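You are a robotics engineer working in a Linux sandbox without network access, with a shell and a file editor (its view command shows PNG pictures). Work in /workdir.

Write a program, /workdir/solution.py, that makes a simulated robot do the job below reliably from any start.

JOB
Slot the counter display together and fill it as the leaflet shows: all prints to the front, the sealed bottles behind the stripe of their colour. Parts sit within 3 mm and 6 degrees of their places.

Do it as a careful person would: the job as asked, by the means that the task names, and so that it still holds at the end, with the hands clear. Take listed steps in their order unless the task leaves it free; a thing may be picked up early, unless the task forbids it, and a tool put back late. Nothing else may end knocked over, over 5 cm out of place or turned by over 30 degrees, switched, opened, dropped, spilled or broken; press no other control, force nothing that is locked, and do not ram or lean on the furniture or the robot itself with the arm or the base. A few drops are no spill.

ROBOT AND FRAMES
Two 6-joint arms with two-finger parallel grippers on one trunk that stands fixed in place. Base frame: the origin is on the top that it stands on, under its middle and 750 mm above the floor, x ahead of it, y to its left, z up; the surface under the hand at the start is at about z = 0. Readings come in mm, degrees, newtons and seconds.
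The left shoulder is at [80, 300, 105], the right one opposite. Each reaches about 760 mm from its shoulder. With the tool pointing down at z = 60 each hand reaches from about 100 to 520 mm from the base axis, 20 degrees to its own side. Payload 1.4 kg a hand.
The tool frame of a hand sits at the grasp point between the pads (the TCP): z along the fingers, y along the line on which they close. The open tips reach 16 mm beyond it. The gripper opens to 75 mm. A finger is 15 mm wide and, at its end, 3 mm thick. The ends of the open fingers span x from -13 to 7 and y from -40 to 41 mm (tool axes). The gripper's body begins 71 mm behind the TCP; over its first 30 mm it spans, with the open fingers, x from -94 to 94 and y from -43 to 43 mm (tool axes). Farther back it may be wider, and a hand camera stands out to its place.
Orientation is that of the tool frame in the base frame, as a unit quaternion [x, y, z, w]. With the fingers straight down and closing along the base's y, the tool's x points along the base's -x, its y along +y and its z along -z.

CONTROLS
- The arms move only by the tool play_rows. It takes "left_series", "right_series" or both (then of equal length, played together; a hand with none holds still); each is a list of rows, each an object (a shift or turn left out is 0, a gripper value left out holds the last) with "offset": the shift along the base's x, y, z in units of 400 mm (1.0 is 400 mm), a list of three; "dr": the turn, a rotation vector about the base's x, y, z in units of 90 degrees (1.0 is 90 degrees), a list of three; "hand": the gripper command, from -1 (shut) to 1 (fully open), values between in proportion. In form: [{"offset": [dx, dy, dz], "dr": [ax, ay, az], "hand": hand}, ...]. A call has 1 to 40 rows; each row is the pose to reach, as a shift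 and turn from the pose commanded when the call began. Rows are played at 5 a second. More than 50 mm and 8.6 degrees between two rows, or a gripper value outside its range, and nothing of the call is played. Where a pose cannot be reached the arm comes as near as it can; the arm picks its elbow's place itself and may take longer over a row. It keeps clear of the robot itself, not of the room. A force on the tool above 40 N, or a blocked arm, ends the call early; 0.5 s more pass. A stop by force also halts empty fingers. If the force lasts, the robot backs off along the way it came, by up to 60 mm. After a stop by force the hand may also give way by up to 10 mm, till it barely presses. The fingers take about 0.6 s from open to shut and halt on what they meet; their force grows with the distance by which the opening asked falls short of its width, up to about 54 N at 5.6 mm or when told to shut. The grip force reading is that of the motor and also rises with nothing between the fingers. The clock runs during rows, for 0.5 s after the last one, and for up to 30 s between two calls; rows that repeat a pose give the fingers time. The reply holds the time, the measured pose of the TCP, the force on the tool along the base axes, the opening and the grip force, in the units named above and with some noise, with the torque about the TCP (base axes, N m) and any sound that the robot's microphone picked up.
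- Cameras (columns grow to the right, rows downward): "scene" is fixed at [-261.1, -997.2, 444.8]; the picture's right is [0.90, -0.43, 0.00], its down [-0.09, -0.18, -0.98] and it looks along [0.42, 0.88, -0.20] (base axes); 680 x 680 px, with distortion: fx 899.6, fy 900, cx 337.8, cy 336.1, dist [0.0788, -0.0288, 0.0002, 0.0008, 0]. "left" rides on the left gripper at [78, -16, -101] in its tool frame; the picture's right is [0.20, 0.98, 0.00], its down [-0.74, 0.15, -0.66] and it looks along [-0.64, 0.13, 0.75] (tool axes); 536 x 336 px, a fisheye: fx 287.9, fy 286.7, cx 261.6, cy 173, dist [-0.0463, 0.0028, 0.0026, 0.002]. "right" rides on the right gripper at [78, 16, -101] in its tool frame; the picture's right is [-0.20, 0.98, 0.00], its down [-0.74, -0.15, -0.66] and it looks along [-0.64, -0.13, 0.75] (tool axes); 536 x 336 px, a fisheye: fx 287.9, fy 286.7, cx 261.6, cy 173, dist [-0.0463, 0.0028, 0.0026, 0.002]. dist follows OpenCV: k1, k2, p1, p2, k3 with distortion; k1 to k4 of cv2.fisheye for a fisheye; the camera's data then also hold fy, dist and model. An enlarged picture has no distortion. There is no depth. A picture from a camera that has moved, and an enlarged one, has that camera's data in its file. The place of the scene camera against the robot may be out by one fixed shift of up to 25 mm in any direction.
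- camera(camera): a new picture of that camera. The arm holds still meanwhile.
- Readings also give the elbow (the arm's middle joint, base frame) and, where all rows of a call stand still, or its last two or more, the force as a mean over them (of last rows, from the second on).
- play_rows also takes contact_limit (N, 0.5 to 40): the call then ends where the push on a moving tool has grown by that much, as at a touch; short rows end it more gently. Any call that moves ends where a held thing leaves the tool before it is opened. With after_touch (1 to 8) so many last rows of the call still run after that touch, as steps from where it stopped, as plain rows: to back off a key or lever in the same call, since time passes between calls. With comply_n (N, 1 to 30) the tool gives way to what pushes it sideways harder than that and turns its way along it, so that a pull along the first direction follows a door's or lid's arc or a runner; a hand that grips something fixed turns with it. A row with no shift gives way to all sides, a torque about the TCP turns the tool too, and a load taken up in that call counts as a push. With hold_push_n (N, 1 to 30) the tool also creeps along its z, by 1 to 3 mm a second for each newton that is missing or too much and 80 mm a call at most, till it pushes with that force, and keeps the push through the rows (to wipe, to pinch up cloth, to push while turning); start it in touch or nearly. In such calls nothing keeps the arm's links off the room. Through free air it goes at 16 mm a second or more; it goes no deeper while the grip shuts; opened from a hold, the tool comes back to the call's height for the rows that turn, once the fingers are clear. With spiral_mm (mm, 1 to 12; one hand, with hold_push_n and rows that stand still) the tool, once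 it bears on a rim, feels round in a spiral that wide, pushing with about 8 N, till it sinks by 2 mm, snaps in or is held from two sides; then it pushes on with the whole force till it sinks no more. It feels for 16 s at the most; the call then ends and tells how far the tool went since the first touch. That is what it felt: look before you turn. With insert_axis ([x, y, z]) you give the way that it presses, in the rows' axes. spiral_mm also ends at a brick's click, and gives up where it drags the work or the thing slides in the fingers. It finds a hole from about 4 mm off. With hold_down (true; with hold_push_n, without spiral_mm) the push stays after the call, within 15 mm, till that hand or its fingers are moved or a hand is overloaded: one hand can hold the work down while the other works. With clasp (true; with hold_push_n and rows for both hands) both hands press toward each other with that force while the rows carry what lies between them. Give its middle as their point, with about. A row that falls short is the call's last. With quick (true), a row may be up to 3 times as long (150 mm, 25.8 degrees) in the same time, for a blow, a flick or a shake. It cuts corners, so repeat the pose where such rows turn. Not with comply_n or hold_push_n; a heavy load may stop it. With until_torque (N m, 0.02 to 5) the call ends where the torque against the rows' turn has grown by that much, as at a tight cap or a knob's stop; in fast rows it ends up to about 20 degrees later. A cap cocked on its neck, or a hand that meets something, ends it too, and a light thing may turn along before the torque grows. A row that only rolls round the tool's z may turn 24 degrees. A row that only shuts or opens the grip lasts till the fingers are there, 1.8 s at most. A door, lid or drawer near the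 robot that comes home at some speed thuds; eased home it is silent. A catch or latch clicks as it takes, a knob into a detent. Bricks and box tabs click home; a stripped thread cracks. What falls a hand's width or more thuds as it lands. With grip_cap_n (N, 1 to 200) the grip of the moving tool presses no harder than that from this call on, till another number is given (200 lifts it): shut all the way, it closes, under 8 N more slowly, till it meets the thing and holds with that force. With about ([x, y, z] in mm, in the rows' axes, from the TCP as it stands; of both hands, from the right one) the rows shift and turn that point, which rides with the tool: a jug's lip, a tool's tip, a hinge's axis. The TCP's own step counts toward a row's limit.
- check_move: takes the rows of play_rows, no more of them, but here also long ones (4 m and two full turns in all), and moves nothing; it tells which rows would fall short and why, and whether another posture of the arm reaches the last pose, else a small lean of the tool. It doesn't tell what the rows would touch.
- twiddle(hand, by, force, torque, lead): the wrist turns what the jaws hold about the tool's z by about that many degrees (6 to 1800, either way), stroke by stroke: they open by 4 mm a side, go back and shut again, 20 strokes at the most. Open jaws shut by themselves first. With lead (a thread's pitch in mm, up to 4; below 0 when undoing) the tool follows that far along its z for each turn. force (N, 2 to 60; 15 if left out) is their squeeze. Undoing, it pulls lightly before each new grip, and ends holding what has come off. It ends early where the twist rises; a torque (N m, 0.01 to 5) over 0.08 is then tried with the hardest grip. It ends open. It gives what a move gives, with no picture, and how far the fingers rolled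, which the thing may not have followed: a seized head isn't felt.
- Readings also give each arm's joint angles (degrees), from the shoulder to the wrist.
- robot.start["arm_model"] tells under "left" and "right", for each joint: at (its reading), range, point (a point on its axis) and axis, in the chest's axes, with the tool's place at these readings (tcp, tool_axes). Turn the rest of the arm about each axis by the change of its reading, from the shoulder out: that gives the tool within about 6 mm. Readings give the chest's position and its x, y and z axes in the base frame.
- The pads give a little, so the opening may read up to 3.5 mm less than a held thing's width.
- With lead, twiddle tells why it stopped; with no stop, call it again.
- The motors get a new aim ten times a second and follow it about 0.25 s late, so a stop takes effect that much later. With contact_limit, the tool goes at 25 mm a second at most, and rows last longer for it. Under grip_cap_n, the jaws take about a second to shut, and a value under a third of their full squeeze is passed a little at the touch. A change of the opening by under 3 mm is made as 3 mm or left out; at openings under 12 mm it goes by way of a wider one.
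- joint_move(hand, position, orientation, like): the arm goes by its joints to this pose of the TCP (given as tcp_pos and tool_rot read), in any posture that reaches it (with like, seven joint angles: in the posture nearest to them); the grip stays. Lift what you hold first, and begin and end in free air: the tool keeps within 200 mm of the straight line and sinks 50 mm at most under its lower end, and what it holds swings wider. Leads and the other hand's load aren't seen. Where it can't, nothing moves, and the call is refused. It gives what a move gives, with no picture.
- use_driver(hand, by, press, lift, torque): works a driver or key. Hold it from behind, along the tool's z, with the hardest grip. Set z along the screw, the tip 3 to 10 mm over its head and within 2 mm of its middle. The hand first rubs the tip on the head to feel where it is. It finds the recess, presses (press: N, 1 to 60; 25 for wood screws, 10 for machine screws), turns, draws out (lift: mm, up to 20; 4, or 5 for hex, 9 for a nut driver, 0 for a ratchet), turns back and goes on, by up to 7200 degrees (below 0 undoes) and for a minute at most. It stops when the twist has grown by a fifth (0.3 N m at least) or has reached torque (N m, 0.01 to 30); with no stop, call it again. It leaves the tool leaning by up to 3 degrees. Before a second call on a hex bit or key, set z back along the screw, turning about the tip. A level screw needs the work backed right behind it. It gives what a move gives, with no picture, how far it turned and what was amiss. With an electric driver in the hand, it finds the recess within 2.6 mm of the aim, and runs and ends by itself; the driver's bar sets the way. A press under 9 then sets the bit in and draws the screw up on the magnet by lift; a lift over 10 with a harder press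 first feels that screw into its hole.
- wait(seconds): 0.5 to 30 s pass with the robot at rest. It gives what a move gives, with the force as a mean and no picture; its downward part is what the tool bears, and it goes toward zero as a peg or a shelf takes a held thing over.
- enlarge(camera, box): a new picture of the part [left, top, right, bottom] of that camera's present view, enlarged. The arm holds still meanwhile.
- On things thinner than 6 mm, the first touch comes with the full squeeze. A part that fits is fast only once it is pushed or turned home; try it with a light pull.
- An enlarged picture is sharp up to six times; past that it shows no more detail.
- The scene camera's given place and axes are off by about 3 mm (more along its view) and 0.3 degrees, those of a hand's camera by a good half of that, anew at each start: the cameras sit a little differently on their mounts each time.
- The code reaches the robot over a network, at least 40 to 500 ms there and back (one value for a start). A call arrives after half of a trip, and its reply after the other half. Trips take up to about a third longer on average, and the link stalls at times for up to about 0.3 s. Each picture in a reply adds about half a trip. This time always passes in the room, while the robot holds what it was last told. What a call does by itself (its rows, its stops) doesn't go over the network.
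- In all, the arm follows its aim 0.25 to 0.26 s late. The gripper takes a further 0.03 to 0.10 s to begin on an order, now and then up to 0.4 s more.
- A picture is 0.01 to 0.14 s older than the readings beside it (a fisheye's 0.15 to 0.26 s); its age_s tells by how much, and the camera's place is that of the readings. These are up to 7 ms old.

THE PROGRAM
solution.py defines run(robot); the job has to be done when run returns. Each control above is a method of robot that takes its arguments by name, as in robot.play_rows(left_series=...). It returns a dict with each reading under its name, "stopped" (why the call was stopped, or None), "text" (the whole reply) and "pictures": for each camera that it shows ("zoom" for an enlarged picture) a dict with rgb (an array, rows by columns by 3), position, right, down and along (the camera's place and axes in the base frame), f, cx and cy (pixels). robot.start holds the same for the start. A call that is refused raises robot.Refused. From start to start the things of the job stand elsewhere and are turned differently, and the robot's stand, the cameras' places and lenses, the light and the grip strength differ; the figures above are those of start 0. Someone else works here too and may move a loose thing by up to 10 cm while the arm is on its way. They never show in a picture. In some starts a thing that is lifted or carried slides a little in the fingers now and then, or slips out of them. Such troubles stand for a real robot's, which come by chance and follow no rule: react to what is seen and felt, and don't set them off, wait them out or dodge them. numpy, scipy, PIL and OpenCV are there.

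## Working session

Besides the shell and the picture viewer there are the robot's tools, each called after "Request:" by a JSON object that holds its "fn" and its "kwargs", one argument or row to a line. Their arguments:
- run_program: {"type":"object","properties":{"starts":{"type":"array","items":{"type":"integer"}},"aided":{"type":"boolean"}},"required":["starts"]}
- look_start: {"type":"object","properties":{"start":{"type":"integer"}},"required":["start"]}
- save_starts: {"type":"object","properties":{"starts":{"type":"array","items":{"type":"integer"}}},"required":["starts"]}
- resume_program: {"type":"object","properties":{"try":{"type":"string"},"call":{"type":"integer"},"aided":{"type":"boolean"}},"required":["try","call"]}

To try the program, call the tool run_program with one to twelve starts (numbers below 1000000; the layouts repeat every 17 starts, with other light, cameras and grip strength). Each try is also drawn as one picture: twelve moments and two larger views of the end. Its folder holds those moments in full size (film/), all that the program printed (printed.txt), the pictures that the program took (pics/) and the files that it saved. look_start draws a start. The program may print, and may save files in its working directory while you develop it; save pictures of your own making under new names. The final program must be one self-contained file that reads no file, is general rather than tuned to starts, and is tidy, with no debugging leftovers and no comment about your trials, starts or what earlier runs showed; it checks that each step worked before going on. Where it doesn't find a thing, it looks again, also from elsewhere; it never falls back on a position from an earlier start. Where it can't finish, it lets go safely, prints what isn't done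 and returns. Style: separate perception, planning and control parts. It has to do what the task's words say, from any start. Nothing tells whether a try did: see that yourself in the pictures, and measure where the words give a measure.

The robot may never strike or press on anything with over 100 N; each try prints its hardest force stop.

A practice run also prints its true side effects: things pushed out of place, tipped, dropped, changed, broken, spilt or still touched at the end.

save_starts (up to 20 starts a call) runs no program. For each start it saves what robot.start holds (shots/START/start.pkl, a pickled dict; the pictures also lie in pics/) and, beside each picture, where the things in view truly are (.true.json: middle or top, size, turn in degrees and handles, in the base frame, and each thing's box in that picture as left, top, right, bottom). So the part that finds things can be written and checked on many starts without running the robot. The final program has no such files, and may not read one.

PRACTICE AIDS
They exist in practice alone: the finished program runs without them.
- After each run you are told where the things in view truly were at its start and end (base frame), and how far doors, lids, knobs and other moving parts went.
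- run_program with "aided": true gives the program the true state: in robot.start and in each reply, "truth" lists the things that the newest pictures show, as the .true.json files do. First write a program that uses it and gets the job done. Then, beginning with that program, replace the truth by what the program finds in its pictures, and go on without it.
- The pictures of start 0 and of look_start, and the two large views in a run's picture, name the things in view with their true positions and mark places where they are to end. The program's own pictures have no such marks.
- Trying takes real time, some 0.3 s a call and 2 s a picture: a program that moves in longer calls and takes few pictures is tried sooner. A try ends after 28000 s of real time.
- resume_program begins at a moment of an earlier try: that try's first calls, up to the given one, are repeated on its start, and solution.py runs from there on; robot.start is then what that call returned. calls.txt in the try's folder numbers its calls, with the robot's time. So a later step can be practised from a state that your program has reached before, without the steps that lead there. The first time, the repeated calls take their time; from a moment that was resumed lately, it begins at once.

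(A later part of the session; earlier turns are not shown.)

```bash
cd /workdir && cat src/1_geom.py src/2_things.py src/3_view.py
```

```text
"""Slots the counter display together and fills it, following its leaflet.

The file has four parts: geometry and the shapes of the things, perception, planning, and control.
Lengths are in mm and angles in degrees. A pose is a 4 x 4 matrix.
"""
from collections import namedtuple
from copy import copy
from functools import partial

import cv2
import numpy as np
from scipy.optimize import least_squares
from scipy.spatial import ConvexHull
from scipy.spatial.transform import Rotation

# ======================================================================================
# Geometry
# ======================================================================================

X, Y, Z = np.eye(3)


def pose(rotation=None, position=(0, 0, 0)):
    matrix = np.eye(4)
    if rotation is not None:
        matrix[:3, :3] = rotation
    matrix[:3, 3] = position
    return matrix


def shift(x=0.0, y=0.0, z=0.0):
    return pose(None, (x, y, z))


def turn(vector):
    """Rotation matrix of a rotation vector in degrees."""
    return cv2.Rodrigues(np.radians(np.asarray(vector, float)))[0]


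def turn_vector(rotation):
    return np.degrees(Rotation.from_matrix(rotation).as_rotvec())


def flat_pose(x, y, yaw, z=0.0):
    return pose(turn(Z * yaw), (x, y, z))


def yaw_of(matrix):
    return np.degrees(np.arctan2(matrix[1, 0], matrix[0, 0]))


def inverse(matrix):
    return pose(matrix[:3, :3].T, -matrix[:3, :3].T @ matrix[:3, 3])


def apply(matrix, points):
    return np.asarray(points, float) @ matrix[:3, :3].T + matrix[:3, 3]


def small_pose(six):
    return pose(turn(six[3:]), six[:3])


def six_of(matrix):
    return np.r_[matrix[:3, 3], turn_vector(matrix[:3, :3])]


def difference(goal, now):
    """Shift and turn, along the outer frame's axes, that lead from one pose to another."""
    return np.r_[goal[:3, 3] - now[:3, 3], turn_vector(goal[:3, :3] @ now[:3, :3].T)]


def moved(matrix, six):
    return pose(turn(six[3:]) @ matrix[:3, :3], matrix[:3, 3] + six[:3])


def carried_motion(offset):
    """The matrix that turns a small move of a carrier into that of a thing at this offset on it."""
    back = offset[:3, :3].T
    matrix = np.zeros((6, 6))
    matrix[:3, :3] = matrix[3:, 3:] = back
    matrix[:3, 3:] = back @ np.radians(np.cross(np.eye(3), offset[:3, 3])).T
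    return matrix


def unit(vectors):
    vectors = np.asarray(vectors, float)
    return vectors / np.maximum(np.linalg.norm(vectors, axis=-1, keepdims=True), 1e-9)


def wrap(angle, period=360.0):
    return (angle + period / 2) % period - period / 2


def tool_pose(position, yaw=0.0, lean=0.0):
    """Fingers down, then leaned so that they point toward the heading yaw."""
    return pose(turn(Z * yaw) @ turn(-Y * lean) @ np.diag([-1.0, 1.0, -1.0]), position)


class Solid:
    """A convex solid with rounded edges: its face planes, and its edges with the faces that meet there."""

    def __init__(self, corners, colour, radius=0.0):
        self.corners = np.asarray(corners, float)
        self.colour, self.radius = colour, radius
        planes = ConvexHull(self.corners).equations
        self.planes = planes[np.sort(np.unique(planes.round(4) + 0.0, axis=0, return_index=True)[1])]
        on_plane = np.abs(self.corners @ self.planes[:, :3].T + self.planes[:, 3]) < 1e-4
        self.edges = []
        for i in range(len(self.planes)):
            for j in range(i):
                ends = self.corners[on_plane[:, i] & on_plane[:, j]]
                if len(ends) == 2:
                    self.edges.append((ends[0], ends[1], self.planes[i, :3], self.planes[j, :3]))


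def box(xs, ys, zs, colour, radius=0.0):
    return Solid([(x, y, z) for x in xs for y in ys for z in zs], colour, radius)


class Shape:
    """A rigid group of solids, with points spread along their edges."""

    by_tint = False      # whether its outline is told by colour alone, whatever the brightness behind it

    def __init__(self, solids, spacing=3.0, least=2):
        self.solids = solids
        faces = max(len(solid.planes) for solid in solids)
        self.planes = np.array([np.resize(solid.planes, (faces, 4)) for solid in solids], np.float32)
        self.colours = np.array([solid.colour for solid in solids], float)
        self.corners = np.vstack([solid.corners for solid in solids])
        self.middle = (self.corners.min(axis=0) + self.corners.max(axis=0)) / 2
        self.extent = np.linalg.norm(self.corners - self.middle, axis=1).max()
        rows = []
        for index, solid in enumerate(solids):
            for start, end, normal_a, normal_b in solid.edges:
                length = np.linalg.norm(end - start)
                margin = min(solid.radius + 0.7, 0.4 * length)
                count = max(least, round((length - 2 * margin) / spacing)) if length > 0.3 else 0
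                for along in np.linspace(margin, length - margin, count):
                    tangent = (end - start) / length
                    point, beside = start + along * tangent, 0.02 * (normal_a - normal_b)
                    if solid.radius or not any(self.holds(point + side, solid.colour) for side in (beside, -beside)):
                        rows.append(np.r_[point, tangent, normal_a, normal_b, solid.radius, index])
        rows = np.array(rows)
        self.points, self.tangents = rows[:, 0:3], rows[:, 3:6]
        self.normals_a, self.normals_b = rows[:, 6:9], rows[:, 9:12]
        self.radii, self.owners = rows[:, 12], rows[:, 13].astype(int)

    def holds(self, point, colour):
        """Whether a point lies inside a solid of that colour: an edge beside such a point is a seam that does not show."""
        return np.any(np.all(self.planes @ np.r_[point, 1] < 0, axis=1) & np.all(self.colours == colour, axis=1))

    def cast(self, origin, directions):
        """For each ray: the distance to the first solid met (inf if none), that solid, and the face's normal."""
        normals = self.planes[..., :3]
        height = normals @ origin.astype(np.float32) + self.planes[..., 3]
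        slope = (directions.astype(np.float32) @ normals.reshape(-1, 3).T).reshape(-1, *height.shape)
        slope[np.abs(slope) < 1e-7] = 1e-7
        reach = -height / slope
        entries = np.where(slope < 0, reach, -np.inf)
        entry, leave = entries.max(axis=2), np.where(slope > 0, reach, np.inf).min(axis=2)
        entry = np.where((entry < leave) & (entry > 0), entry, np.inf)
        solid = entry.argmin(axis=1)
        rays = np.arange(len(directions))
        return entry[rays, solid], solid, normals[solid, entries[rays, solid].argmax(axis=1)]

    def outline(self, eye):
        """The edge points that face the eye, moved onto the rounding; with the side on which each looks outward."""
        sight = unit(eye - self.points)
        facing_a, facing_b = np.sum(sight * self.normals_a, 1), np.sum(sight * self.normals_b, 1)
        middle = self.normals_a + self.normals_b
        axis = self.points - middle * (self.radii / (1 + np.sum(self.normals_a * self.normals_b, 1)))[:, None]
        across = unit(np.cross(self.tangents, sight))
        across *= np.where(np.sum(across * middle, 1) < 0, -1, 1)[:, None]
        crease = np.minimum(facing_a, facing_b) > 0.03
        points = axis + self.radii[:, None] * np.where(crease[:, None], unit(middle), across)
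        return points, across, crease, np.maximum(facing_a, facing_b) > 0.03



# ======================================================================================
# The things of the job
# ======================================================================================

TABLE, WALL, GRIPPER = (60, 38, 20), (150, 155, 160), (35, 35, 38)
WHITE, PLATE = (190, 195, 190), (40, 45, 52)
KRAFT, TEAL, RACK, RAIL = (135, 110, 75), (20, 85, 90), (115, 85, 62), (75, 55, 38)
YELLOW, GREEN, PINK, PAPER = (170, 145, 20), (35, 115, 70), (140, 70, 115), (170, 172, 175)
LIQUID = (123, 113, 65)
BOTTLE_COLOURS = {"lemon": ((145, 121, 35), (116, 106, 77)),      # the label's bands, and the sprayer
                  "mint": ((66, 138, 95), (81, 115, 104)),
                  "rose": ((128, 72, 100), (112, 84, 104))}
PRINTS = {"lemon": "06711110864443056433457036322363085333840",    # the word's ink, 0 to 9, every 3 degrees round the label
          "mint": "00000039443445802830853335701149211000000",
          "rose": "00001852247304632236402643453067333310000"}

FLOOR, TILE_TOP, POST_TOP = 12.0, 20.0, 52.0     # heights on the display's base
PITCH = 45.0                                     # from one bottle's cell to the next
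RACK_FLOOR = 8.0
ON_TABLE = (4, 4, 4, 1, 1, 1)
BOTTLE_HEIGHT, LABEL_RADIUS = 120.5, 19.35


class Thing:
    """A rigid thing that is carried by another, by a hand, or (carrier None) by the room.

    home is where it is expected on its carrier, play how far it may be from there (three shifts and three
    turns along its own axes), offset where it was last seen, and taken where it lay in the hand at the grip.
    """

    def __init__(self, name, shape):
        self.name, self.shape, self.taken = name, shape, None
        self.put(None, np.eye(4), ON_TABLE)

    def put(self, carrier, home, play):
        self.carrier, self.home, self.offset, self.play = carrier, home, home, np.array(play, float)

    @property
    def pose(self):
        return self.offset if self.carrier is None else self.carrier.pose @ self.offset

    def stiffness(self):
        """The matrix that turns a small move of the thing into shares of its play. A held thing turns about the grip."""
        pivot = inverse(self.home)[:3, 3] * isinstance(self.carrier, Gripper)
        return carried_motion(shift(*pivot)) / self.play[:, None]


class Gripper(Thing):
    """A hand, in the tool's frame. The boards that are seen in it show where the plane between its pads truly lies."""

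    def __init__(self):
        super().__init__("gripper", None)
        self.planes = []

    @property
    def pads(self):
        """The pose of that plane in the tool's frame."""
        return small_pose(np.median(self.planes, axis=0)) if self.planes else np.eye(4)

    def note_plane(self, held):
        normal = held[:3, 1]
        self.planes.append((0, held[:3, 3] @ normal, 0, np.degrees(normal[2]), 0, -np.degrees(normal[0])))

    def flatten(self, held):
        """The nearest pose, in the tool's frame, at which a board lies flat between the pads."""
        held = inverse(self.pads) @ held
        squared = turn(np.degrees(np.cross(held[:3, 1], Y * np.sign(held[1, 1])))) @ held[:3, :3]
        return self.pads @ pose(squared, held[:3, 3] * (1, 0, 1))


class Board(Thing):
    """A board of the kit. Its x runs along it, its y through it and its z up from the middle of its foot."""

    squeeze = 200

    def __init__(self, name, solids, slot, seat, sag=0.0):
        super().__init__(name, Shape(solids, 2.0, 6))
        self.shape.by_tint = name != "sign"
        self.length, self.thickness, self.height = np.ptp(self.shape.corners, axis=0)
        self.foot = np.array([-X, X]) * self.length / 2
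        self.in_rack = pose(turn(Y * sag) @ turn(Z * -90), (slot_x(slot), 0, RACK_FLOOR))
        self.seat = flat_pose(*seat, FLOOR)


class Round(Shape):
    """A bottle's shape about its z, with the rings and flanks at which its colour changes."""

    def __init__(self, band, cap):
        def drum(profile, colour):
            angles = np.radians(np.arange(0, 360, 36))
            return Solid([(r * np.cos(a), r * np.sin(a), z) for r, z in profile for a in angles], colour)

        def tint(colour):
            return np.subtract(colour, np.mean(colour))

        super().__init__([drum(((21, 0), (21, 62)), LIQUID), drum(((21, 62), (12, 74)), LIQUID),
                          drum(((12.5, 74), (11, BOTTLE_HEIGHT)), cap)], 50.0)
        to_liquid = tint(LIQUID) - tint(band)
        self.rings = [(LABEL_RADIUS, 21.9, (3, 65), -to_liquid, 0.4), (LABEL_RADIUS, 25.05, (3, 65), -tint(band), 1),
                      (LABEL_RADIUS, 43.9, (3, 65), tint(band), 1), (LABEL_RADIUS, 53.3, (3, 65), to_liquid, 0.6),
                      (9.2, 75.7, (5, 65), tint(cap) - tint(LIQUID), 0.4), (6.55, 115.9, (95, 175), -tint(cap), 1)]
        self.flanks = [(LABEL_RADIUS, (45, 53), -tint(band), 0.6), (LABEL_RADIUS, (26, 43), -np.array(PAPER), 0.4),
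                       (10.7, (80, 92), -tint(cap), 0.5), (6.9, (102, 115), -tint(cap), 0.8)]


class Bottle(Thing):
    """A sealed bottle. Its z runs up from the middle of its foot, and its prints face along its x, both ways."""

    squeeze, thickness = 35, 19.5      # it is held by its clear cover

    def __init__(self, kind):
        super().__init__(kind + " bottle", Round(*BOTTLE_COLOURS[kind]))
        self.kind, self.seat = kind, None
        self.foot = np.array([-X, X]) * LABEL_RADIUS


def slot_x(slot):
    return -119.0 + 34.0 * slot


def base_shape():
    solids = [box((-82, 62), (-85, 85), (0, FLOOR), PLATE, 2.0)]
    for x in (-PITCH / 2, PITCH / 2):
        for y in (-PITCH, 0, PITCH):
            solids.append(box((x - 20.55, x + 20.55), (y - 20.55, y + 20.55), (FLOOR, TILE_TOP), WHITE, 1.1))
    pillars = (((37.45, 43.1), (60, 65.6)), ((42.4, 53.5), (64.85, 76.05)),
               ((37.45, 42.4), (70.45, 76.05)), ((47.95, 53.5), (60, 64.85)))
    for a in (-1, 1):
        for b in (-1, 1):
            solids += [box(a * np.array(xs), b * np.array(ys), (FLOOR, POST_TOP), WHITE, 1.0) for xs, ys in pillars]
        solids.append(box((-71 + 1.4 * a, -71 + 7.6 * a), (-31, 31), (FLOOR, TILE_TOP), WHITE, 1.0))
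        solids.append(box((-74, -68), (26 * a, 32 * a), (FLOOR, TILE_TOP), WHITE, 1.0))
    return Shape(solids, 2.5)


def rack_shape():
    solids = [box((-135.3, 135.3), (-72.1, 72.1), (0, RACK_FLOOR), RACK, 1.3)]
    for slot, thickness in enumerate((2, 3, 3, 3, 4, 4, 4, 4)):
        for a in (-1, 1):
            xs = slot_x(slot) + a * (thickness / 2 + np.array([0.3, 6.6]))
            solids.append(box(xs, (-34.8, 34.8), (RACK_FLOOR, 19.5 if slot < 4 else 26), RAIL, 1.3))
    return Shape(solids, 4.0)


def kit():
    """The boards by their names, each with its slot in the rack and its seat (x, y, yaw) on the base."""
    def sheet(outline, thickness, colour):
        return Solid([(x, y, z) for x, z in outline for y in (-thickness / 2, thickness / 2)], colour)

    def plain(xs, zs, thickness, colour):
        return sheet([(x, z) for x in xs for z in zs], thickness, colour)

    def label(xs, zs, colour):
        return box(xs, (-2.05, -1.9), zs, colour)

    side = [sheet([(-42, 0), (42, 0), (42, 85), (-42, 52.3)], 4, TEAL)]
    short = [plain((-43, 43), (25, 50), 3, KRAFT)] + [plain((1.9 * a, 43 * a), (0, 25), 3, KRAFT) for a in (-1, 1)]
    long = [plain((-65.5, 65.5), (0, 25), 3, KRAFT),
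            sheet([(a * x, z) for a in (-1, 1) for x, z in ((20.6, 25), (20.6, 47.6), (18.2, 50))], 3, KRAFT)]
    for a in (-1, 1):
        wing = ((24.4, 25), (24.4, 47.6), (26.8, 50), (65.5, 50), (65.5, 25))
        long.append(sheet([(a * x, z) for x, z in wing], 3, KRAFT))
    front = [plain((-64.5, 64.5), (0, 52), 4, TEAL)]
    front += [label((x, x + 39.4), (8.6, 48.7), colour) for x, colour in ((-59.1, YELLOW), (-19.7, GREEN), (19.7, PINK))]
    sign = [plain((-64.5, 64.5), (0, 185), 4, TEAL),
            label((-58.7, 58.7), (141.3, 182.3), PAPER), label((-58.7, 58.7), (132, 141.3), YELLOW)]
    boards = [Board("left side board", side, 5, (0, 68, 0)),
              Board("right side board", side, 6, (0, -68, 0)),
              Board("long divider", long, 3, (0, 0, -90)),
              Board("left short divider", short, 2, (0, PITCH / 2, 0), -3),
              Board("right short divider", short, 1, (0, -PITCH / 2, 0), -3),
              Board("front board", front, 4, (-45.5, 0, -90)),
              Board("sign", sign, 7, (45.5, 0, -90), 2),
              Board("price ticket", [plain((-25, 25), (0, 32), 2, YELLOW)], 0, (-71, 0, -90), 2)]
    return {board.name: board for board in boards}


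def gripper_shape(opening, margin=2.5):
    """Fingers and body in the tool's frame, a little larger than they are."""
    solids = [box((-94, 32), (-45, 45), (-101, -66), GRIPPER)]
    for a in (-1, 1):
        inner = max(opening / 2 - margin, 0)
        tip = [(x, a * y, 16 + margin) for x in (-8 - margin, 7.5 + margin) for y in (inner, opening / 2 + 3 + margin)]
        root = [(x, a * y, -68) for x in (-90, 14 + margin) for y in (inner, opening / 2 + 25 + margin)]
        solids.append(Solid(tip + root, GRIPPER))
    return Shape(solids, 8.0)

# ======================================================================================
# Perception
# ======================================================================================

class View:
    """One picture with its lens. Points are given in the camera's frame: right, down, along."""

    def __init__(self, picture):
        self.rgb = np.asarray(picture["rgb"], np.float32)
        self.height, self.width = self.rgb.shape[:2]
        self.focal = np.array([picture["f"], picture.get("fy", picture["f"])], float)
        self.centre = np.array([picture["cx"], picture["cy"]], float)
        self.model = picture.get("model") if "dist" in picture else None
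        self.dist = np.asarray(picture.get("dist", ()), float)
        axes = np.column_stack([picture["right"], picture["down"], picture["along"]])
        self.read_pose = pose(Rotation.from_matrix(axes).as_matrix(), picture["position"])
        self.pose = self.read_pose
        self.smooth = cv2.GaussianBlur(self.rgb, (0, 0), 0.7)

    def project(self, points):
        x, y, z = np.moveaxis(np.asarray(points, float), -1, 0)
        if self.model == "fisheye":
            radius = np.maximum(np.hypot(x, y), 1e-9)
            angle = np.arctan2(radius, z)
            bent = np.minimum(angle, 1.3) ** 2
            scale = angle * (1 + bent * np.polyval(self.dist[::-1], bent)) / radius
            x, y = x * scale, y * scale
        else:
            z = np.maximum(z, 1e-3)
            x, y = x / z, y / z
            if self.model is not None:
                k1, k2, p1, p2, k3 = self.dist
                r2 = np.minimum(x * x + y * y, 2.0)
                scale = 1 + r2 * (k1 + r2 * (k2 + r2 * k3))
                x, y = (x * scale + 2 * p1 * x * y + p2 * (r2 + 2 * x * x),
                        y * scale + p1 * (r2 + 2 * y * y) + 2 * p2 * x * y)
        return np.stack([x, y], -1) * self.focal + self.centre

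    def shows(self, points):
        pixels = self.project(points)
        return (points[..., 2] > 20) & np.all((pixels >= 3) & (pixels <= (self.width - 4, self.height - 4)), axis=-1)

    def over_table(self, points):
        """Which points are seen too flatly to have the table behind them."""
        return unit(points) @ self.pose[2, :3] > -self.pose[2, 3] / 800

    def sample(self, pixels, image=None):
        """Colours at an array (rows, columns, 2) of pixel places."""
        pixels = np.clip(pixels, -10, 5000).astype(np.float32)
        return cv2.remap(self.smooth if image is None else image, pixels[..., 0], pixels[..., 1],
                         cv2.INTER_LINEAR, borderMode=cv2.BORDER_REPLICATE)

    def find_steps(self, pixels, normals, colours, either_way, reach):
        """Along each normal: where, near the pixel, the picture gains most of the colour; and how much."""
        if len(pixels) == 0:
            return np.zeros(0), np.zeros(0)
        offsets = np.arange(-np.ceil(reach) - 1, np.ceil(reach) + 1.1, 0.5)
        line = pixels[:, None] + offsets[None, :, None] * normals[:, None]
        along = (normals[:, ::-1] * (-1, 1))[:, None]
        profile = sum(self.sample(line + k * along) for k in (-1.2, 0.0, 1.2)) / 3
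        rise = np.einsum("nsc,nc->ns", profile[:, 2:] - profile[:, :-2], colours)
        rise = np.where(either_way[:, None], np.abs(rise), rise)
        before, top, after, offsets = rise[:, :-2], rise[:, 1:-1], rise[:, 2:], offsets[2:-2]
        peaks = np.where((top >= before) & (top > after), top, 0)
        best = np.arange(len(pixels)), np.argmax(peaks * np.exp(-0.7 * (offsets / reach) ** 2), axis=1)
        bend = np.maximum(2 * top[best] - before[best] - after[best], 1e-6)
        return offsets[best[1]] + np.clip(0.25 * (after[best] - before[best]) / bend, -0.25, 0.25), peaks[best]
```

```bash
cd /workdir && cat src/4_edges.py src/4b_bottles.py src/5_scene.py
```

```text
class Edges:
    """Edge points of a shape, paired with the places where a picture shows them."""

    def __init__(self, view, shape, placed, scenery, reach):
        """Looks within reach pixels of where the edges are expected, with the shape so placed before the camera."""
        self.view = view
        expect = round_edges if isinstance(shape, Round) else sharp_edges
        points, tangents, outward, contrast, either_way, trust = expect(view, shape, placed, scenery)
        seen = apply(placed, points)
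        pixels = view.project(seen)
        step = view.project(apply(placed, points + 0.2 * tangents)) - pixels
        length = np.linalg.norm(step, axis=1) / 0.2 * np.linalg.norm(seen, axis=1) / view.focal[0]
        normals = unit(step)[:, ::-1] * (-1, 1)
        normals *= np.sign(np.sum((view.project(apply(placed, points + 0.2 * outward)) - pixels) * normals, 1))[:, None]
        keep = length > 0.1

        self.points, self.normals = points[keep], normals[keep]
        self.trust = (trust * np.minimum(length, 1.0) ** 0.5)[keep]
        place, strength = view.find_steps(pixels[keep], self.normals, unit(contrast[keep]), either_way[keep], reach)
        self.pixels = pixels[keep] + place[:, None] * self.normals
        self.weights = self.trust * np.clip((strength - 2) / 8, 0, 1)

    def errors(self, placed):
        """How far, in pixels, each point misses its edge."""
        return np.sum((self.view.project(apply(placed, self.points)) - self.pixels) * self.normals, 1)

    def equations(self, placed, scale):
        """Normal equations for a small move of the shape along its own axes; errors beyond scale count little."""
        errors = self.errors(placed)
        slope = np.column_stack([self.errors(placed @ shift(*axis * 0.01)) - errors for axis in (X, Y, Z)]) / 0.01
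        slope = np.hstack([slope, np.radians(np.cross(self.points, slope))])
        weight = (self.weights / (1 + (errors / scale) ** 2) / (2 * scale)) ** 2
        return slope.T @ (slope * weight[:, None]), slope.T @ (weight * errors)

    def tally(self, placed, within):
        """How much of the expected edges the picture shows in their places, and how much was expected."""
        near = np.exp(-0.5 * (self.errors(placed) / within) ** 2)
        return np.sum(near * self.weights * self.trust), np.sum(self.trust ** 2)


def sharp_edges(view, shape, placed, scenery):
    """The edge points of flat-faced solids that should show.

    With each come its tangent, its outer side, the colour gained toward that side, whether the colour may as well
    be lost, and how far to trust it.
    """
    points, across, crease, faces_eye = shape.outline(inverse(placed)[:3, 3])
    index = np.flatnonzero(faces_eye & view.shows(apply(placed, points)))
    seen = apply(placed, points[index])
    gap = (0.5 * shape.radii[index, None] + 0.5) * across[index] @ placed[:3, :3].T
    inside, outside = trace(unit(seen - gap), scenery), trace(unit(seen + gap), scenery)
    outside[1][np.isinf(outside[0]) & view.over_table(seen)] = WALL
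    own = shape.planes[shape.owners[index]]
    keep = np.ones(len(index), bool)
    for side, (depth, _, _) in zip((-1, 1), (inside, outside)):
        met = apply(inverse(placed), unit(seen + side * gap) * np.minimum(depth, 1e4)[:, None])
        on_own = np.max(np.einsum("nfk,nk->nf", own[..., :3], met) + own[..., 3], axis=1) < 0.2
        keep &= (depth > np.linalg.norm(seen, axis=1) - 4) | on_own
    alike = np.abs(outside[1] - inside[1]).max(axis=1) < 1
    contrast = np.where(alike[:, None], inside[1], outside[1] * outside[2][:, None] - inside[1] * inside[2][:, None])
    tint = contrast - contrast.mean(axis=1, keepdims=True)
    contrast = np.where((shape.by_tint & ~alike & (np.linalg.norm(tint, axis=1) > 20))[:, None], tint, contrast)
    keep &= np.where(alike, crease[index] | (inside[2] != outside[2]), np.linalg.norm(contrast, axis=1) > 15)
    trust = np.where(alike, np.where((inside[2] != outside[2]) & (shape.radii[index] == 0), 0.7, 0.35), 1.0)
    index = index[keep]
    return points[index], shape.tangents[index], across[index], contrast[keep], alike[keep], trust[keep]


def round_edges(view, shape, placed, scenery):
    """The same for a round thing: its rings and flanks."""
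    eye = inverse(placed)[:3, 3]
    bearing, rows = np.arctan2(eye[1], eye[0]), []

    def add(radius, height, angle, flank, contrast, trust):
        out = np.array([np.cos(bearing + angle), np.sin(bearing + angle), 0])
        around = np.cross(Z, out)
        tangent, outward = (Z, out) if flank else (around, Z if abs(angle) < np.radians(80) else out)
        rows.append(np.r_[radius * out + height * Z, tangent, outward, contrast, trust])

    for radius, height, (first, last), contrast, trust in shape.rings:
        for angle in np.radians(np.linspace(first, last, round((last - first) * radius / 130))):
            for side in (-1, 1):
                add(radius, height, side * angle, False, contrast, trust)
    for radius, (low, high), contrast, trust in shape.flanks:
        for height in np.arange(low, high, 2.5):
            for side in (-1, 1):
                add(radius, height, side * np.arccos(min(radius / np.hypot(*eye[:2]), 1)), True, contrast, trust)
    rows = np.array(rows)
    rows = rows[in_sight(view, apply(placed, rows[:, :3]), [item for item in scenery if item[1] is not placed])]
    return rows[:, 0:3], rows[:, 3:6], rows[:, 6:9], rows[:, 9:12], np.zeros(len(rows), bool), rows[:, 12]


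def in_sight(view, points, scenery):
    """Which points lie in the picture with nothing in front of them."""
    return view.shows(points) & (trace(unit(points), scenery)[0] > np.linalg.norm(points, axis=1) - 4)


def trace(directions, scenery):
    """Distance, expected colour and shade along rays from the camera, among (shape, pose) pairs."""
    distance = np.full(len(directions), np.inf)
    colour, shade = np.tile(np.array(TABLE, float), (len(directions), 1)), np.ones(len(directions))
    for shape, placed in scenery:
        origin, rays = inverse(placed)[:3, 3], directions @ placed[:3, :3]
        near = np.flatnonzero(np.linalg.norm(np.cross(shape.middle - origin, rays), axis=1) < shape.extent)
        if len(near):
            reach, solid, normal = shape.cast(origin, rays[near])
            nearer = reach < distance[near]
            near = near[nearer]
            distance[near], colour[near] = reach[nearer], shape.colours[solid[nearer]]
            shade[near] = np.where(normal[nearer, 2] > 0.5, 1.0, 0.7)
    return distance, colour, shade


def fit(view, things, others, reaches):
    """Moves the things, within their play, till their edges lie on the picture's; others only hide them.

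    Reaches are in degrees of view. Returns the agreement: the share of their edges that the picture shows in place.
    """
    eye = inverse(view.pose)
    placed = {thing: eye @ thing.pose for thing in things}
    fixed = [(other.shape, eye @ other.pose) for other in others]
    index = {thing: slice(6 * k, 6 * k + 6) for k, thing in enumerate(things)}

    def frame(thing):
        if thing.carrier in placed:
            return placed[thing.carrier]
        return eye if thing.carrier is None else eye @ thing.carrier.pose

    for reach in reaches:
        reach = max(np.radians(reach) * view.focal[0], 2.0)
        scenery = fixed + [(thing.shape, placed[thing]) for thing in things]
        edges = {thing: Edges(view, thing.shape, placed[thing], scenery, reach) for thing in things}
        for _ in range(3):
            normal, right = np.zeros((6 * len(things),) * 2), np.zeros(6 * len(things))
            for thing in things:
                own = index[thing]
                matrix, vector = edges[thing].equations(placed[thing], max(0.5, reach / 3.5))
                slope = np.zeros((6, len(right)))
                slope[:, own] = np.eye(6)
                if thing.carrier in placed:
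                    slope[:, index[thing.carrier]] = -carried_motion(thing.home)
                stiffness = thing.stiffness()
                slope, stray = stiffness @ slope, stiffness @ six_of(inverse(frame(thing) @ thing.home) @ placed[thing])
                normal += slope.T @ slope
                right += slope.T @ stray
                normal[own, own] += matrix
                right[own] += vector
            step = -np.linalg.solve(normal, right)
            placed = {thing: placed[thing] @ small_pose(step[index[thing]]) for thing in things}
    for thing in things:
        thing.offset = inverse(frame(thing)) @ placed[thing]
    within = max(1.2, np.radians(0.15) * view.focal[0])
    good, expected = np.sum([edges[thing].tally(placed[thing], within) for thing in things], axis=0)
    return good / (expected + 3)


def search(view, things, others, xs, ys, yaws):
    """Finds where on the table the first thing, with those that it carries, looks most like the picture."""
    eye, root = inverse(view.pose), things[0]
    parts = [(thing.shape, inverse(root.pose) @ thing.pose) for thing in things]
    hiding = [(other.shape, eye @ other.pose) for other in others]
    low, high = root.shape.corners.min(axis=0) - 12, root.shape.corners.max(axis=0) + 12
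    spacing = np.sqrt(np.prod((high - low)[:2]) / 1400)
    ground = np.mgrid[low[0]:high[0]:spacing, low[1]:high[1]:spacing, 0:1].reshape(3, -1).T
    ground[:, :2] += np.random.default_rng(0).uniform(-0.5, 0.5, (len(ground), 2)) * spacing

    def best_near(x, y, yaw, span, step):
        placed = eye @ flat_pose(x, y, yaw)
        points = apply(placed, ground)
        rays = unit(points)
        depth, colour, shade = trace(rays, [(shape, placed @ offset) for shape, offset in parts])
        points = np.where(np.isfinite(depth)[:, None], rays * np.minimum(depth, 1e4)[:, None], points)
        shown = np.isinf(trace(rays, hiding)[0]) & view.shows(points)
        if shown.mean() < 0.3:
            return -1.0, x, y, yaw
        moves = np.mgrid[-span:span + 0.1:step, -span:span + 0.1:step, 0:1].reshape(3, -1).T
        found = np.sqrt(view.sample(view.project(points[shown] + (moves @ eye[:3, :3].T)[:, None])))
        wanted = np.sqrt(colour * shade[:, None])[shown]
        found = unit((found - found.mean(axis=1, keepdims=True)).reshape(len(moves), -1))
        scores = found @ unit((wanted - wanted.mean(axis=0)).ravel()) * min(1.0, shown.mean() / 0.6) ** 0.5
        return (scores.max(), *(moves[scores.argmax(), :2] + (x, y)), yaw)

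    coarse = sorted((best_near(x, y, yaw, 20, 8) for x in np.arange(xs[0] + 20, xs[1] + 20, 48)
                     for y in np.arange(ys[0] + 20, ys[1] + 20, 48) for yaw in yaws), reverse=True)
    score, x, y, yaw = max(best_near(x, y, yaw + more, 6, 2) for _, x, y, yaw in coarse[:4] for more in range(-6, 7, 2))
    return flat_pose(x, y, yaw), score


def hues(colours):
    """Two numbers for a colour whatever its brightness: red against green, and yellow against blue."""
    colours = np.asarray(colours, np.float32)
    return colours @ np.float32([[1, 0.5], [-1, 0.5], [0, -1]]) / (colours.mean(axis=-1, keepdims=True) + 3)


def bottle_likeness(view, white, places):
    """For each kind: how much the picture looks like such a bottle standing at each place. And how much of it shows."""
    toward = unit((view.pose[:3, 3] - places) * (1, 1, 0))[:, None]
    eye, picture = inverse(view.pose), hues(view.smooth * np.float32(150 / white))
    hidden = np.zeros(picture.shape[:2], np.uint8)
    for solid in view.hand.shape.solids:
        corners = apply(eye @ view.hand.pose, solid.corners)
        points = np.linspace(corners[:, None] + 0 * corners, corners[None] + 0 * corners[:, None], 6).reshape(-1, 3)
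        cv2.fillConvexPoly(hidden, cv2.convexHull(view.project(points[points[:, 2] > 5]).astype(np.int32)), 1)

    def sight(radius, heights, angles):
        angle, height = np.reshape(np.meshgrid(np.radians(angles), heights), (2, -1, 1))
        points = places[:, None] + radius * (np.cos(angle) * toward + np.sin(angle) * np.cross(Z, toward)) + height * Z
        points = apply(eye, points)
        pixels = view.project(points)
        return view.sample(pixels, picture), view.shows(points) & (view.sample(pixels, hidden) == 0)

    def match(part, colour, spread):
        return np.mean(part[1] * np.exp(-0.5 * np.sum((part[0] - hues(colour)) ** 2, axis=-1) / spread ** 2), axis=1)

    button, collar = sight(6.5, (102, 109, 115), (-50, 0, 50, 180)), sight(10.5, (79, 85, 91), (-45, 0, 45))
    band, paper = sight(LABEL_RADIUS, (47, 51), (-50, -25, 0, 25, 50)), sight(LABEL_RADIUS, (30, 39), (-50, -25, 0, 25, 50))
    body = sight(18, (60,), (-70, -35, 0, 35, 70))
    shown = np.mean([part[1].mean(axis=1) for part in (button, collar, band, paper)], axis=0)
    plain = match(paper, (100, 100, 100), 0.12) * (0.5 + 0.5 * match(body, LIQUID, 0.25))
    likeness = {}
    for kind, (stripe, cap) in BOTTLE_COLOURS.items():
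        sprayer = (match(button, cap, 0.11) + match(collar, cap, 0.13)) / 2
        likeness[kind] = 0.4 * sprayer + 0.6 * (sprayer * match(band, stripe, 0.18) * plain) ** (1 / 2)
    return likeness, shown


def spot_bottles(views, white, xs, ys):
    """Places (score, kind, x, y) where the pictures show a standing bottle, the likeliest first."""
    grid = np.mgrid[xs[0]:xs[1]:2.5, ys[0]:ys[1]:2.5, 2:3][..., 0]
    places = grid.reshape(3, -1).T
    found = [bottle_likeness(view, white, places) for view in views]
    shown = np.maximum(sum(shown for _, shown in found), 0.5 + 0.35 * len(views))
    peaks = []
    for kind in BOTTLE_COLOURS:
        score = (sum(likeness[kind] for likeness, _ in found) / shown).reshape(grid.shape[1:]).astype(np.float32)
        score = cv2.GaussianBlur(score, (0, 0), 0.7)
        for i, j in np.argwhere((score == cv2.dilate(score, np.ones((9, 9)))) & (score > 0.12)):
            peaks.append((score[i, j], kind, *grid[:2, i, j]))
    spots = []
    for peak in sorted(peaks, reverse=True):
        if all(np.hypot(peak[2] - x, peak[3] - y) > 34 for _, _, x, y in spots):
            spots.append(peak)
    return spots


def read_print(view, bottle, others):
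    """By how much a bottle is to be turned about its axis for its word to lie on the picture's; and the misfit."""
    placed = inverse(view.pose) @ bottle.pose
    eye = inverse(placed)[:3, 3]
    angles = np.degrees(np.arctan2(eye[1], eye[0])) + np.arange(-58, 59.0)
    around = LABEL_RADIUS * np.stack([np.cos(np.radians(angles)), np.sin(np.radians(angles)), 0 * angles], -1)
    points = apply(placed, around + np.arange(26, 42, 0.5)[:, None, None] * Z)
    shown = in_sight(view, points[-8], [(other.shape, inverse(view.pose) @ other.pose) for other in others])
    if shown.sum() < 60:
        return 0.0, 1.0
    light = view.sample(view.project(points), view.rgb).mean(axis=-1)
    paper = cv2.blur(cv2.dilate(np.percentile(light, 90, axis=0)[None], np.ones((1, 9))), (15, 1))[0]
    ink = (1 - light[-15:].mean(axis=0) / (paper + 1))[shown]
    word = np.array(list(PRINTS[bottle.kind]), float) * 0.8 / 9
    turns = np.arange(-90, 90, 0.5)
    wanted = np.interp(wrap(angles[shown] - turns[:, None], 180), np.arange(-60.5, 60, 3), word)
    misfit = np.var(wanted - ink, axis=1) + 0.3 * np.mean(wanted + 0.05 - ink, axis=1) ** 2
    return turns[misfit.argmin()], misfit.min() / misfit[np.abs(wrap(turns - turns[misfit.argmin()], 180)) > 8].min()


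FINE, COARSE = (1.2, 0.7, 0.4, 0.25, 0.2), (3.0, 2.2, 1.5, 1.0, 0.7, 0.4, 0.25, 0.2)
IN_RACK, STANDING = (2, 0.3, 0.1, 1.5, 0.1, 0.3), (5, 5, 2, 0.5, 0.5, 1)
LET_GO, ROUGHLY = (1.5, 0.7, 1.5, 2, 1.5, 0.7), (20, 20, 20, 5, 5, 5)
WORK_AREA = (170, 460), (-80, 420), (-28, -14, 0, 14, 28)

# The play of a held part about the grip, its play if it has slid in the fingers, and how much better a slide has to agree.
Hold = namedtuple("Hold", "play slid margin")
BOARD_HOLD = Hold((0.7, 0.25, 0.7, 0.3, 0.4, 0.3), (1, 0.25, 4, 0.3, 3, 0.3), 0.06)
FIRST_HOLD = Hold((0.7, 0.5, 0.7, 0.6, 0.4, 0.6), (1, 0.5, 4, 0.6, 3, 0.6), 0.06)
SIGN_HOLD = Hold((1.5, 1.5, 4, 0.3, 0.5, 0.5), (6, 3, 6, 0.5, 3, 1), 0.1)
BOTTLE_HOLD = Hold((3, 1.5, 3, 1, 1.5, 1), (3, 1.5, 6, 2, 6, 2), 0.06)

# The slides that are tried: each a turn about the grip and a drop.
SHORT_SLIDES = (0, 0), (0, 3), (0, 6), (0, -3), (4, 2), (-4, 2)
LONG_SLIDES = [(angle, drop) for angle in (0, -7, 7) for drop in (0, 10)]


def slid(offset, slides):
    """The offsets in the hand to which a part comes by these slides."""
    return [pose(turn(Y * angle)) @ offset @ shift(z=-drop) for angle, drop in slides]


def carry_along(part, was, now):
    """Moves a part on its carrier so that it stands against the pose now as it did against the pose was."""
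    part.offset = inverse(part.carrier.pose) @ now @ inverse(was) @ part.pose


class Scene:
    """The things of the job, each where it was last seen."""

    def __init__(self, hands):
        self.base, self.rack, self.boards = Thing("base", base_shape()), Thing("rack", rack_shape()), kit()
        self.bottles, self.hands = [], hands
        self.white, self.stripes = np.array(WHITE, float), {}
        for board in self.boards.values():
            board.put(self.rack, board.in_rack, IN_RACK)

    def parts(self):
        return list(self.boards.values()) + self.bottles

    def on(self, carrier):
        """A thing and the parts that it carries."""
        return [carrier] + [part for part in self.parts() if part.carrier is carrier]

    def frame(self, but=None):
        """The base and the boards on it."""
        return [thing for thing in self.on(self.base) if not isinstance(thing, Bottle) and thing is not but]

    def update(self, view, things, reaches=FINE):
        """Fits the things to a picture. Returns how well they agree with it."""
        others = [thing for thing in self.hands + [self.base, self.rack] + self.parts() if thing not in things]
        for thing in things:
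            if thing.carrier is None:
                thing.home = thing.offset
        return fit(view, things, others, reaches)

    def best_of(self, view, things, guesses, play, reaches=FINE):
        """Fits the things from each guess of the first one's offset. Keeps the best fit and returns its agreement."""
        first, before, fits = things[0], [thing.offset for thing in things], []
        for guess in guesses:
            for thing, offset in zip(things, before):
                thing.offset = offset
            first.put(first.carrier, guess, play)
            fits.append((self.update(view, things, reaches), [thing.offset for thing in things]))
        agreement, offsets = max(fits, key=lambda pair: pair[0])
        for thing, offset in zip(things, offsets):
            thing.offset = offset
        first.home = first.offset
        return agreement

    def refit(self, view, things, reaches=FINE):
        """Fits the base or the rack with parts on it; where they agree badly, from beside its place too."""
        start = things[0].offset
        agreement = self.update(view, things, reaches)
        if agreement < 0.6:
            guesses = [things[0].offset] + [start @ shift(*3 * axis) for axis in (X, -X, Y, -Y)]
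            agreement = self.best_of(view, things, guesses, ON_TABLE, reaches)
        return agreement

    def follow(self, view, part, hold, start, trials, reaches):
        """Fits a held part to a picture from its offset start, and tries whether it has slid in the fingers.

        A trial, with its guesses and reaches, is made where the agreement is under its limit. Returns the agreement.
        """
        agreement = self.best_of(view, [part], [start], hold.play, reaches)
        offset = part.offset
        for limit, guesses, reaches in trials:
            if agreement < limit:
                better = self.best_of(view, [part], guesses, hold.slid, reaches)
                if better > max(agreement + hold.margin, 0.4) and self.over_floor(part):
                    agreement, start, offset = better, part.offset, part.offset
        part.home, part.offset = start, offset
        return agreement

    def over_floor(self, part):
        return apply(inverse(self.base.pose @ part.seat) @ part.pose, part.foot)[:, 2].min() > -4

    def note_held(self, view, part, close):
        """Fits the display and a held part to a picture. Returns how well the display agrees."""
        hand, base_was, by_other = part.carrier, self.base.pose, part.carrier is not self.hands[0]
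        reaches = FINE if close and not by_other else COARSE
        agreement = self.refit(view, self.frame(), reaches)
        if by_other:
            carry_along(part, base_was, self.base.pose)
        if by_other or isinstance(part, Bottle):
            trials = (0.8, [part.offset], COARSE), (0.25, slid(part.offset, LONG_SLIDES), COARSE)
            self.follow(view, part, SIGN_HOLD if by_other else BOTTLE_HOLD, part.offset, trials, reaches)
            if not by_other:
                self.note_print(view, part)
        else:
            start, taken = hand.flatten(part.home), hand.flatten(part.taken)
            trials = (0.85, slid(taken, SHORT_SLIDES) + [start], FINE), (0.25, slid(start, LONG_SLIDES), COARSE)
            hold = FIRST_HOLD if len(hand.planes) < 3 else BOARD_HOLD
            if self.follow(view, part, hold, start, trials * close, reaches) > 0.6 and close:
                hand.note_plane(part.offset)
        return agreement

    def find_sign(self, view):
        """Finds the sign in the other hand, which is known only roughly against the one that looks."""
        sign = self.boards["sign"]
        guesses = [sign.offset @ shift(*by * axis) for axis in (X, Y, Z) for by in (-5, 5)]
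        self.best_of(view, [sign], guesses, (8, 8, 8, 2, 2, 2), COARSE)

    def find(self, view, root, near=False):
        """Searches a picture for the base or the rack: all over, or near its place. Returns whether it was found."""
        before = root.offset
        area = (*(before[:2, 3:] + (-48, 48)), yaw_of(before) + np.array([-6, 6])) if near else WORK_AREA
        guess, score = search(view, self.on(root), [view.hand], *area)
        guesses = [guess] * int(score > 0.3) + [before] * near
        found = bool(guesses) and self.best_of(view, self.on(root), guesses, ROUGHLY, COARSE) > 0.4
        root.put(None, root.offset if found else before, ON_TABLE)
        return found

    def sight(self, view, root, roughly):
        """The pose of the base or the rack before the camera, if the picture shows it near its place."""
        before = root.offset
        found = not roughly and self.best_of(view, self.on(root), [before], ON_TABLE) > 0.5
        if not found:
            root.offset = before
            found = self.find(view, root, near=True)
        seen = inverse(view.pose) @ root.pose
        root.put(None, before, ON_TABLE)
        return seen if found else None

    def note_stripes(self, view):
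        """Reads which kind of bottle belongs behind each stripe of the front board. Returns whether that was plain."""
        placed = inverse(view.pose) @ self.boards["front board"].pose
        spots = np.mgrid[-39.4:40:39.4, -14:15:4, -2:-1, 12:46:4]
        points = np.stack([spots[0] + spots[1], spots[2], spots[3]], -1).reshape(3, -1, 3)
        seen = np.median(hues(view.sample(view.project(apply(placed, points))) * 150 / self.white), axis=1)
        bands = hues([band for band, _ in BOTTLE_COLOURS.values()])
        kinds = [list(BOTTLE_COLOURS)[k] for k in np.argmax(unit(seen) @ unit(bands).T, axis=1)]
        self.stripes = dict(zip((PITCH, 0, -PITCH), kinds))
        return len(set(kinds)) == 3 and np.linalg.norm(seen, axis=1).min() > 0.15

    def note_lean(self, view, ticket):
        """Finds by how much the ticket leans to the front: its outline has to cover what is yellow. Returns that lean."""
        eye = inverse(view.pose)
        seat = eye @ self.base.pose @ ticket.seat
        points = apply(seat, np.mgrid[-26:26:2.0, -9:9:0.15, ticket.height:ticket.height + 1].reshape(3, -1).T)
        points = points[view.shows(points)]
        behind = trace(unit(points), [(thing.shape, eye @ thing.pose) for thing in self.hands + [self.base]])[0]
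        free = np.isfinite(behind) & (behind > np.linalg.norm(points, axis=1))
        yellow = hues(view.sample(view.project(points)[None])[0] * 150 / self.white)[:, 1] > 0.35

        def match(lean, foot):
            covered = trace(unit(points), [(ticket.shape, seat @ shift(y=foot) @ pose(turn(X * lean)))])[0] < behind
            return np.sum((covered == yellow)[free])

        _, lean, foot = max((match(lean, foot), lean, foot) for lean in np.arange(-12, 12.1, 0.5)
                            for foot in 0.05 * lean + np.array([-0.4, 0, 0.4]))
        ticket.offset = ticket.seat @ shift(y=foot) @ pose(turn(X * lean))
        return lean

    def note_white(self, view):
        """Takes the colour of white things in this light from the base's tiles."""
        tiles = [(x, y, TILE_TOP) for x in (-30, -15, 15, 30) for y in (-PITCH, 0, PITCH)]
        pixels = view.project(apply(inverse(view.pose) @ self.base.pose, tiles))
        self.white = np.median(view.sample(pixels[None])[0], axis=0)

    def loose_spots(self, views, xs, ys):
        """Places (score, kind, x, y) outside the display where bottles seem to stand."""
        spots = spot_bottles(views, self.white, xs, ys)
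        return [spot for spot in spots if np.abs(apply(inverse(self.base.pose), (*spot[2:], 0))).max() > 95]

    def note_bottles(self, views):
        """Replaces the bottles outside the display with those that the pictures show."""
        self.bottles[:] = [bottle for bottle in self.bottles if bottle.carrier is not None]
        x, y = self.base.pose[:2, 3]
        for score, kind, *place in self.loose_spots(views, (x - 180, x + 280), (y - 30, y + 400)):
            if score > 0.18 and sum(bottle.kind == kind for bottle in self.bottles) < 2:
                self.bottles.append(Bottle(kind))
                self.bottles[-1].put(None, flat_pose(*place, 0, 3), STANDING)

    def note_print(self, view, bottle):
        """Turns a bottle about its axis as its print shows. Returns whether the print could be read."""
        others = [thing for thing in self.hands + self.parts() if thing is not bottle]
        by, doubt = read_print(view, bottle, others)
        if doubt < 0.65:
            bottle.home, bottle.offset = bottle.home @ flat_pose(0, 0, by), bottle.offset @ flat_pose(0, 0, by)
        return doubt < 0.65
```

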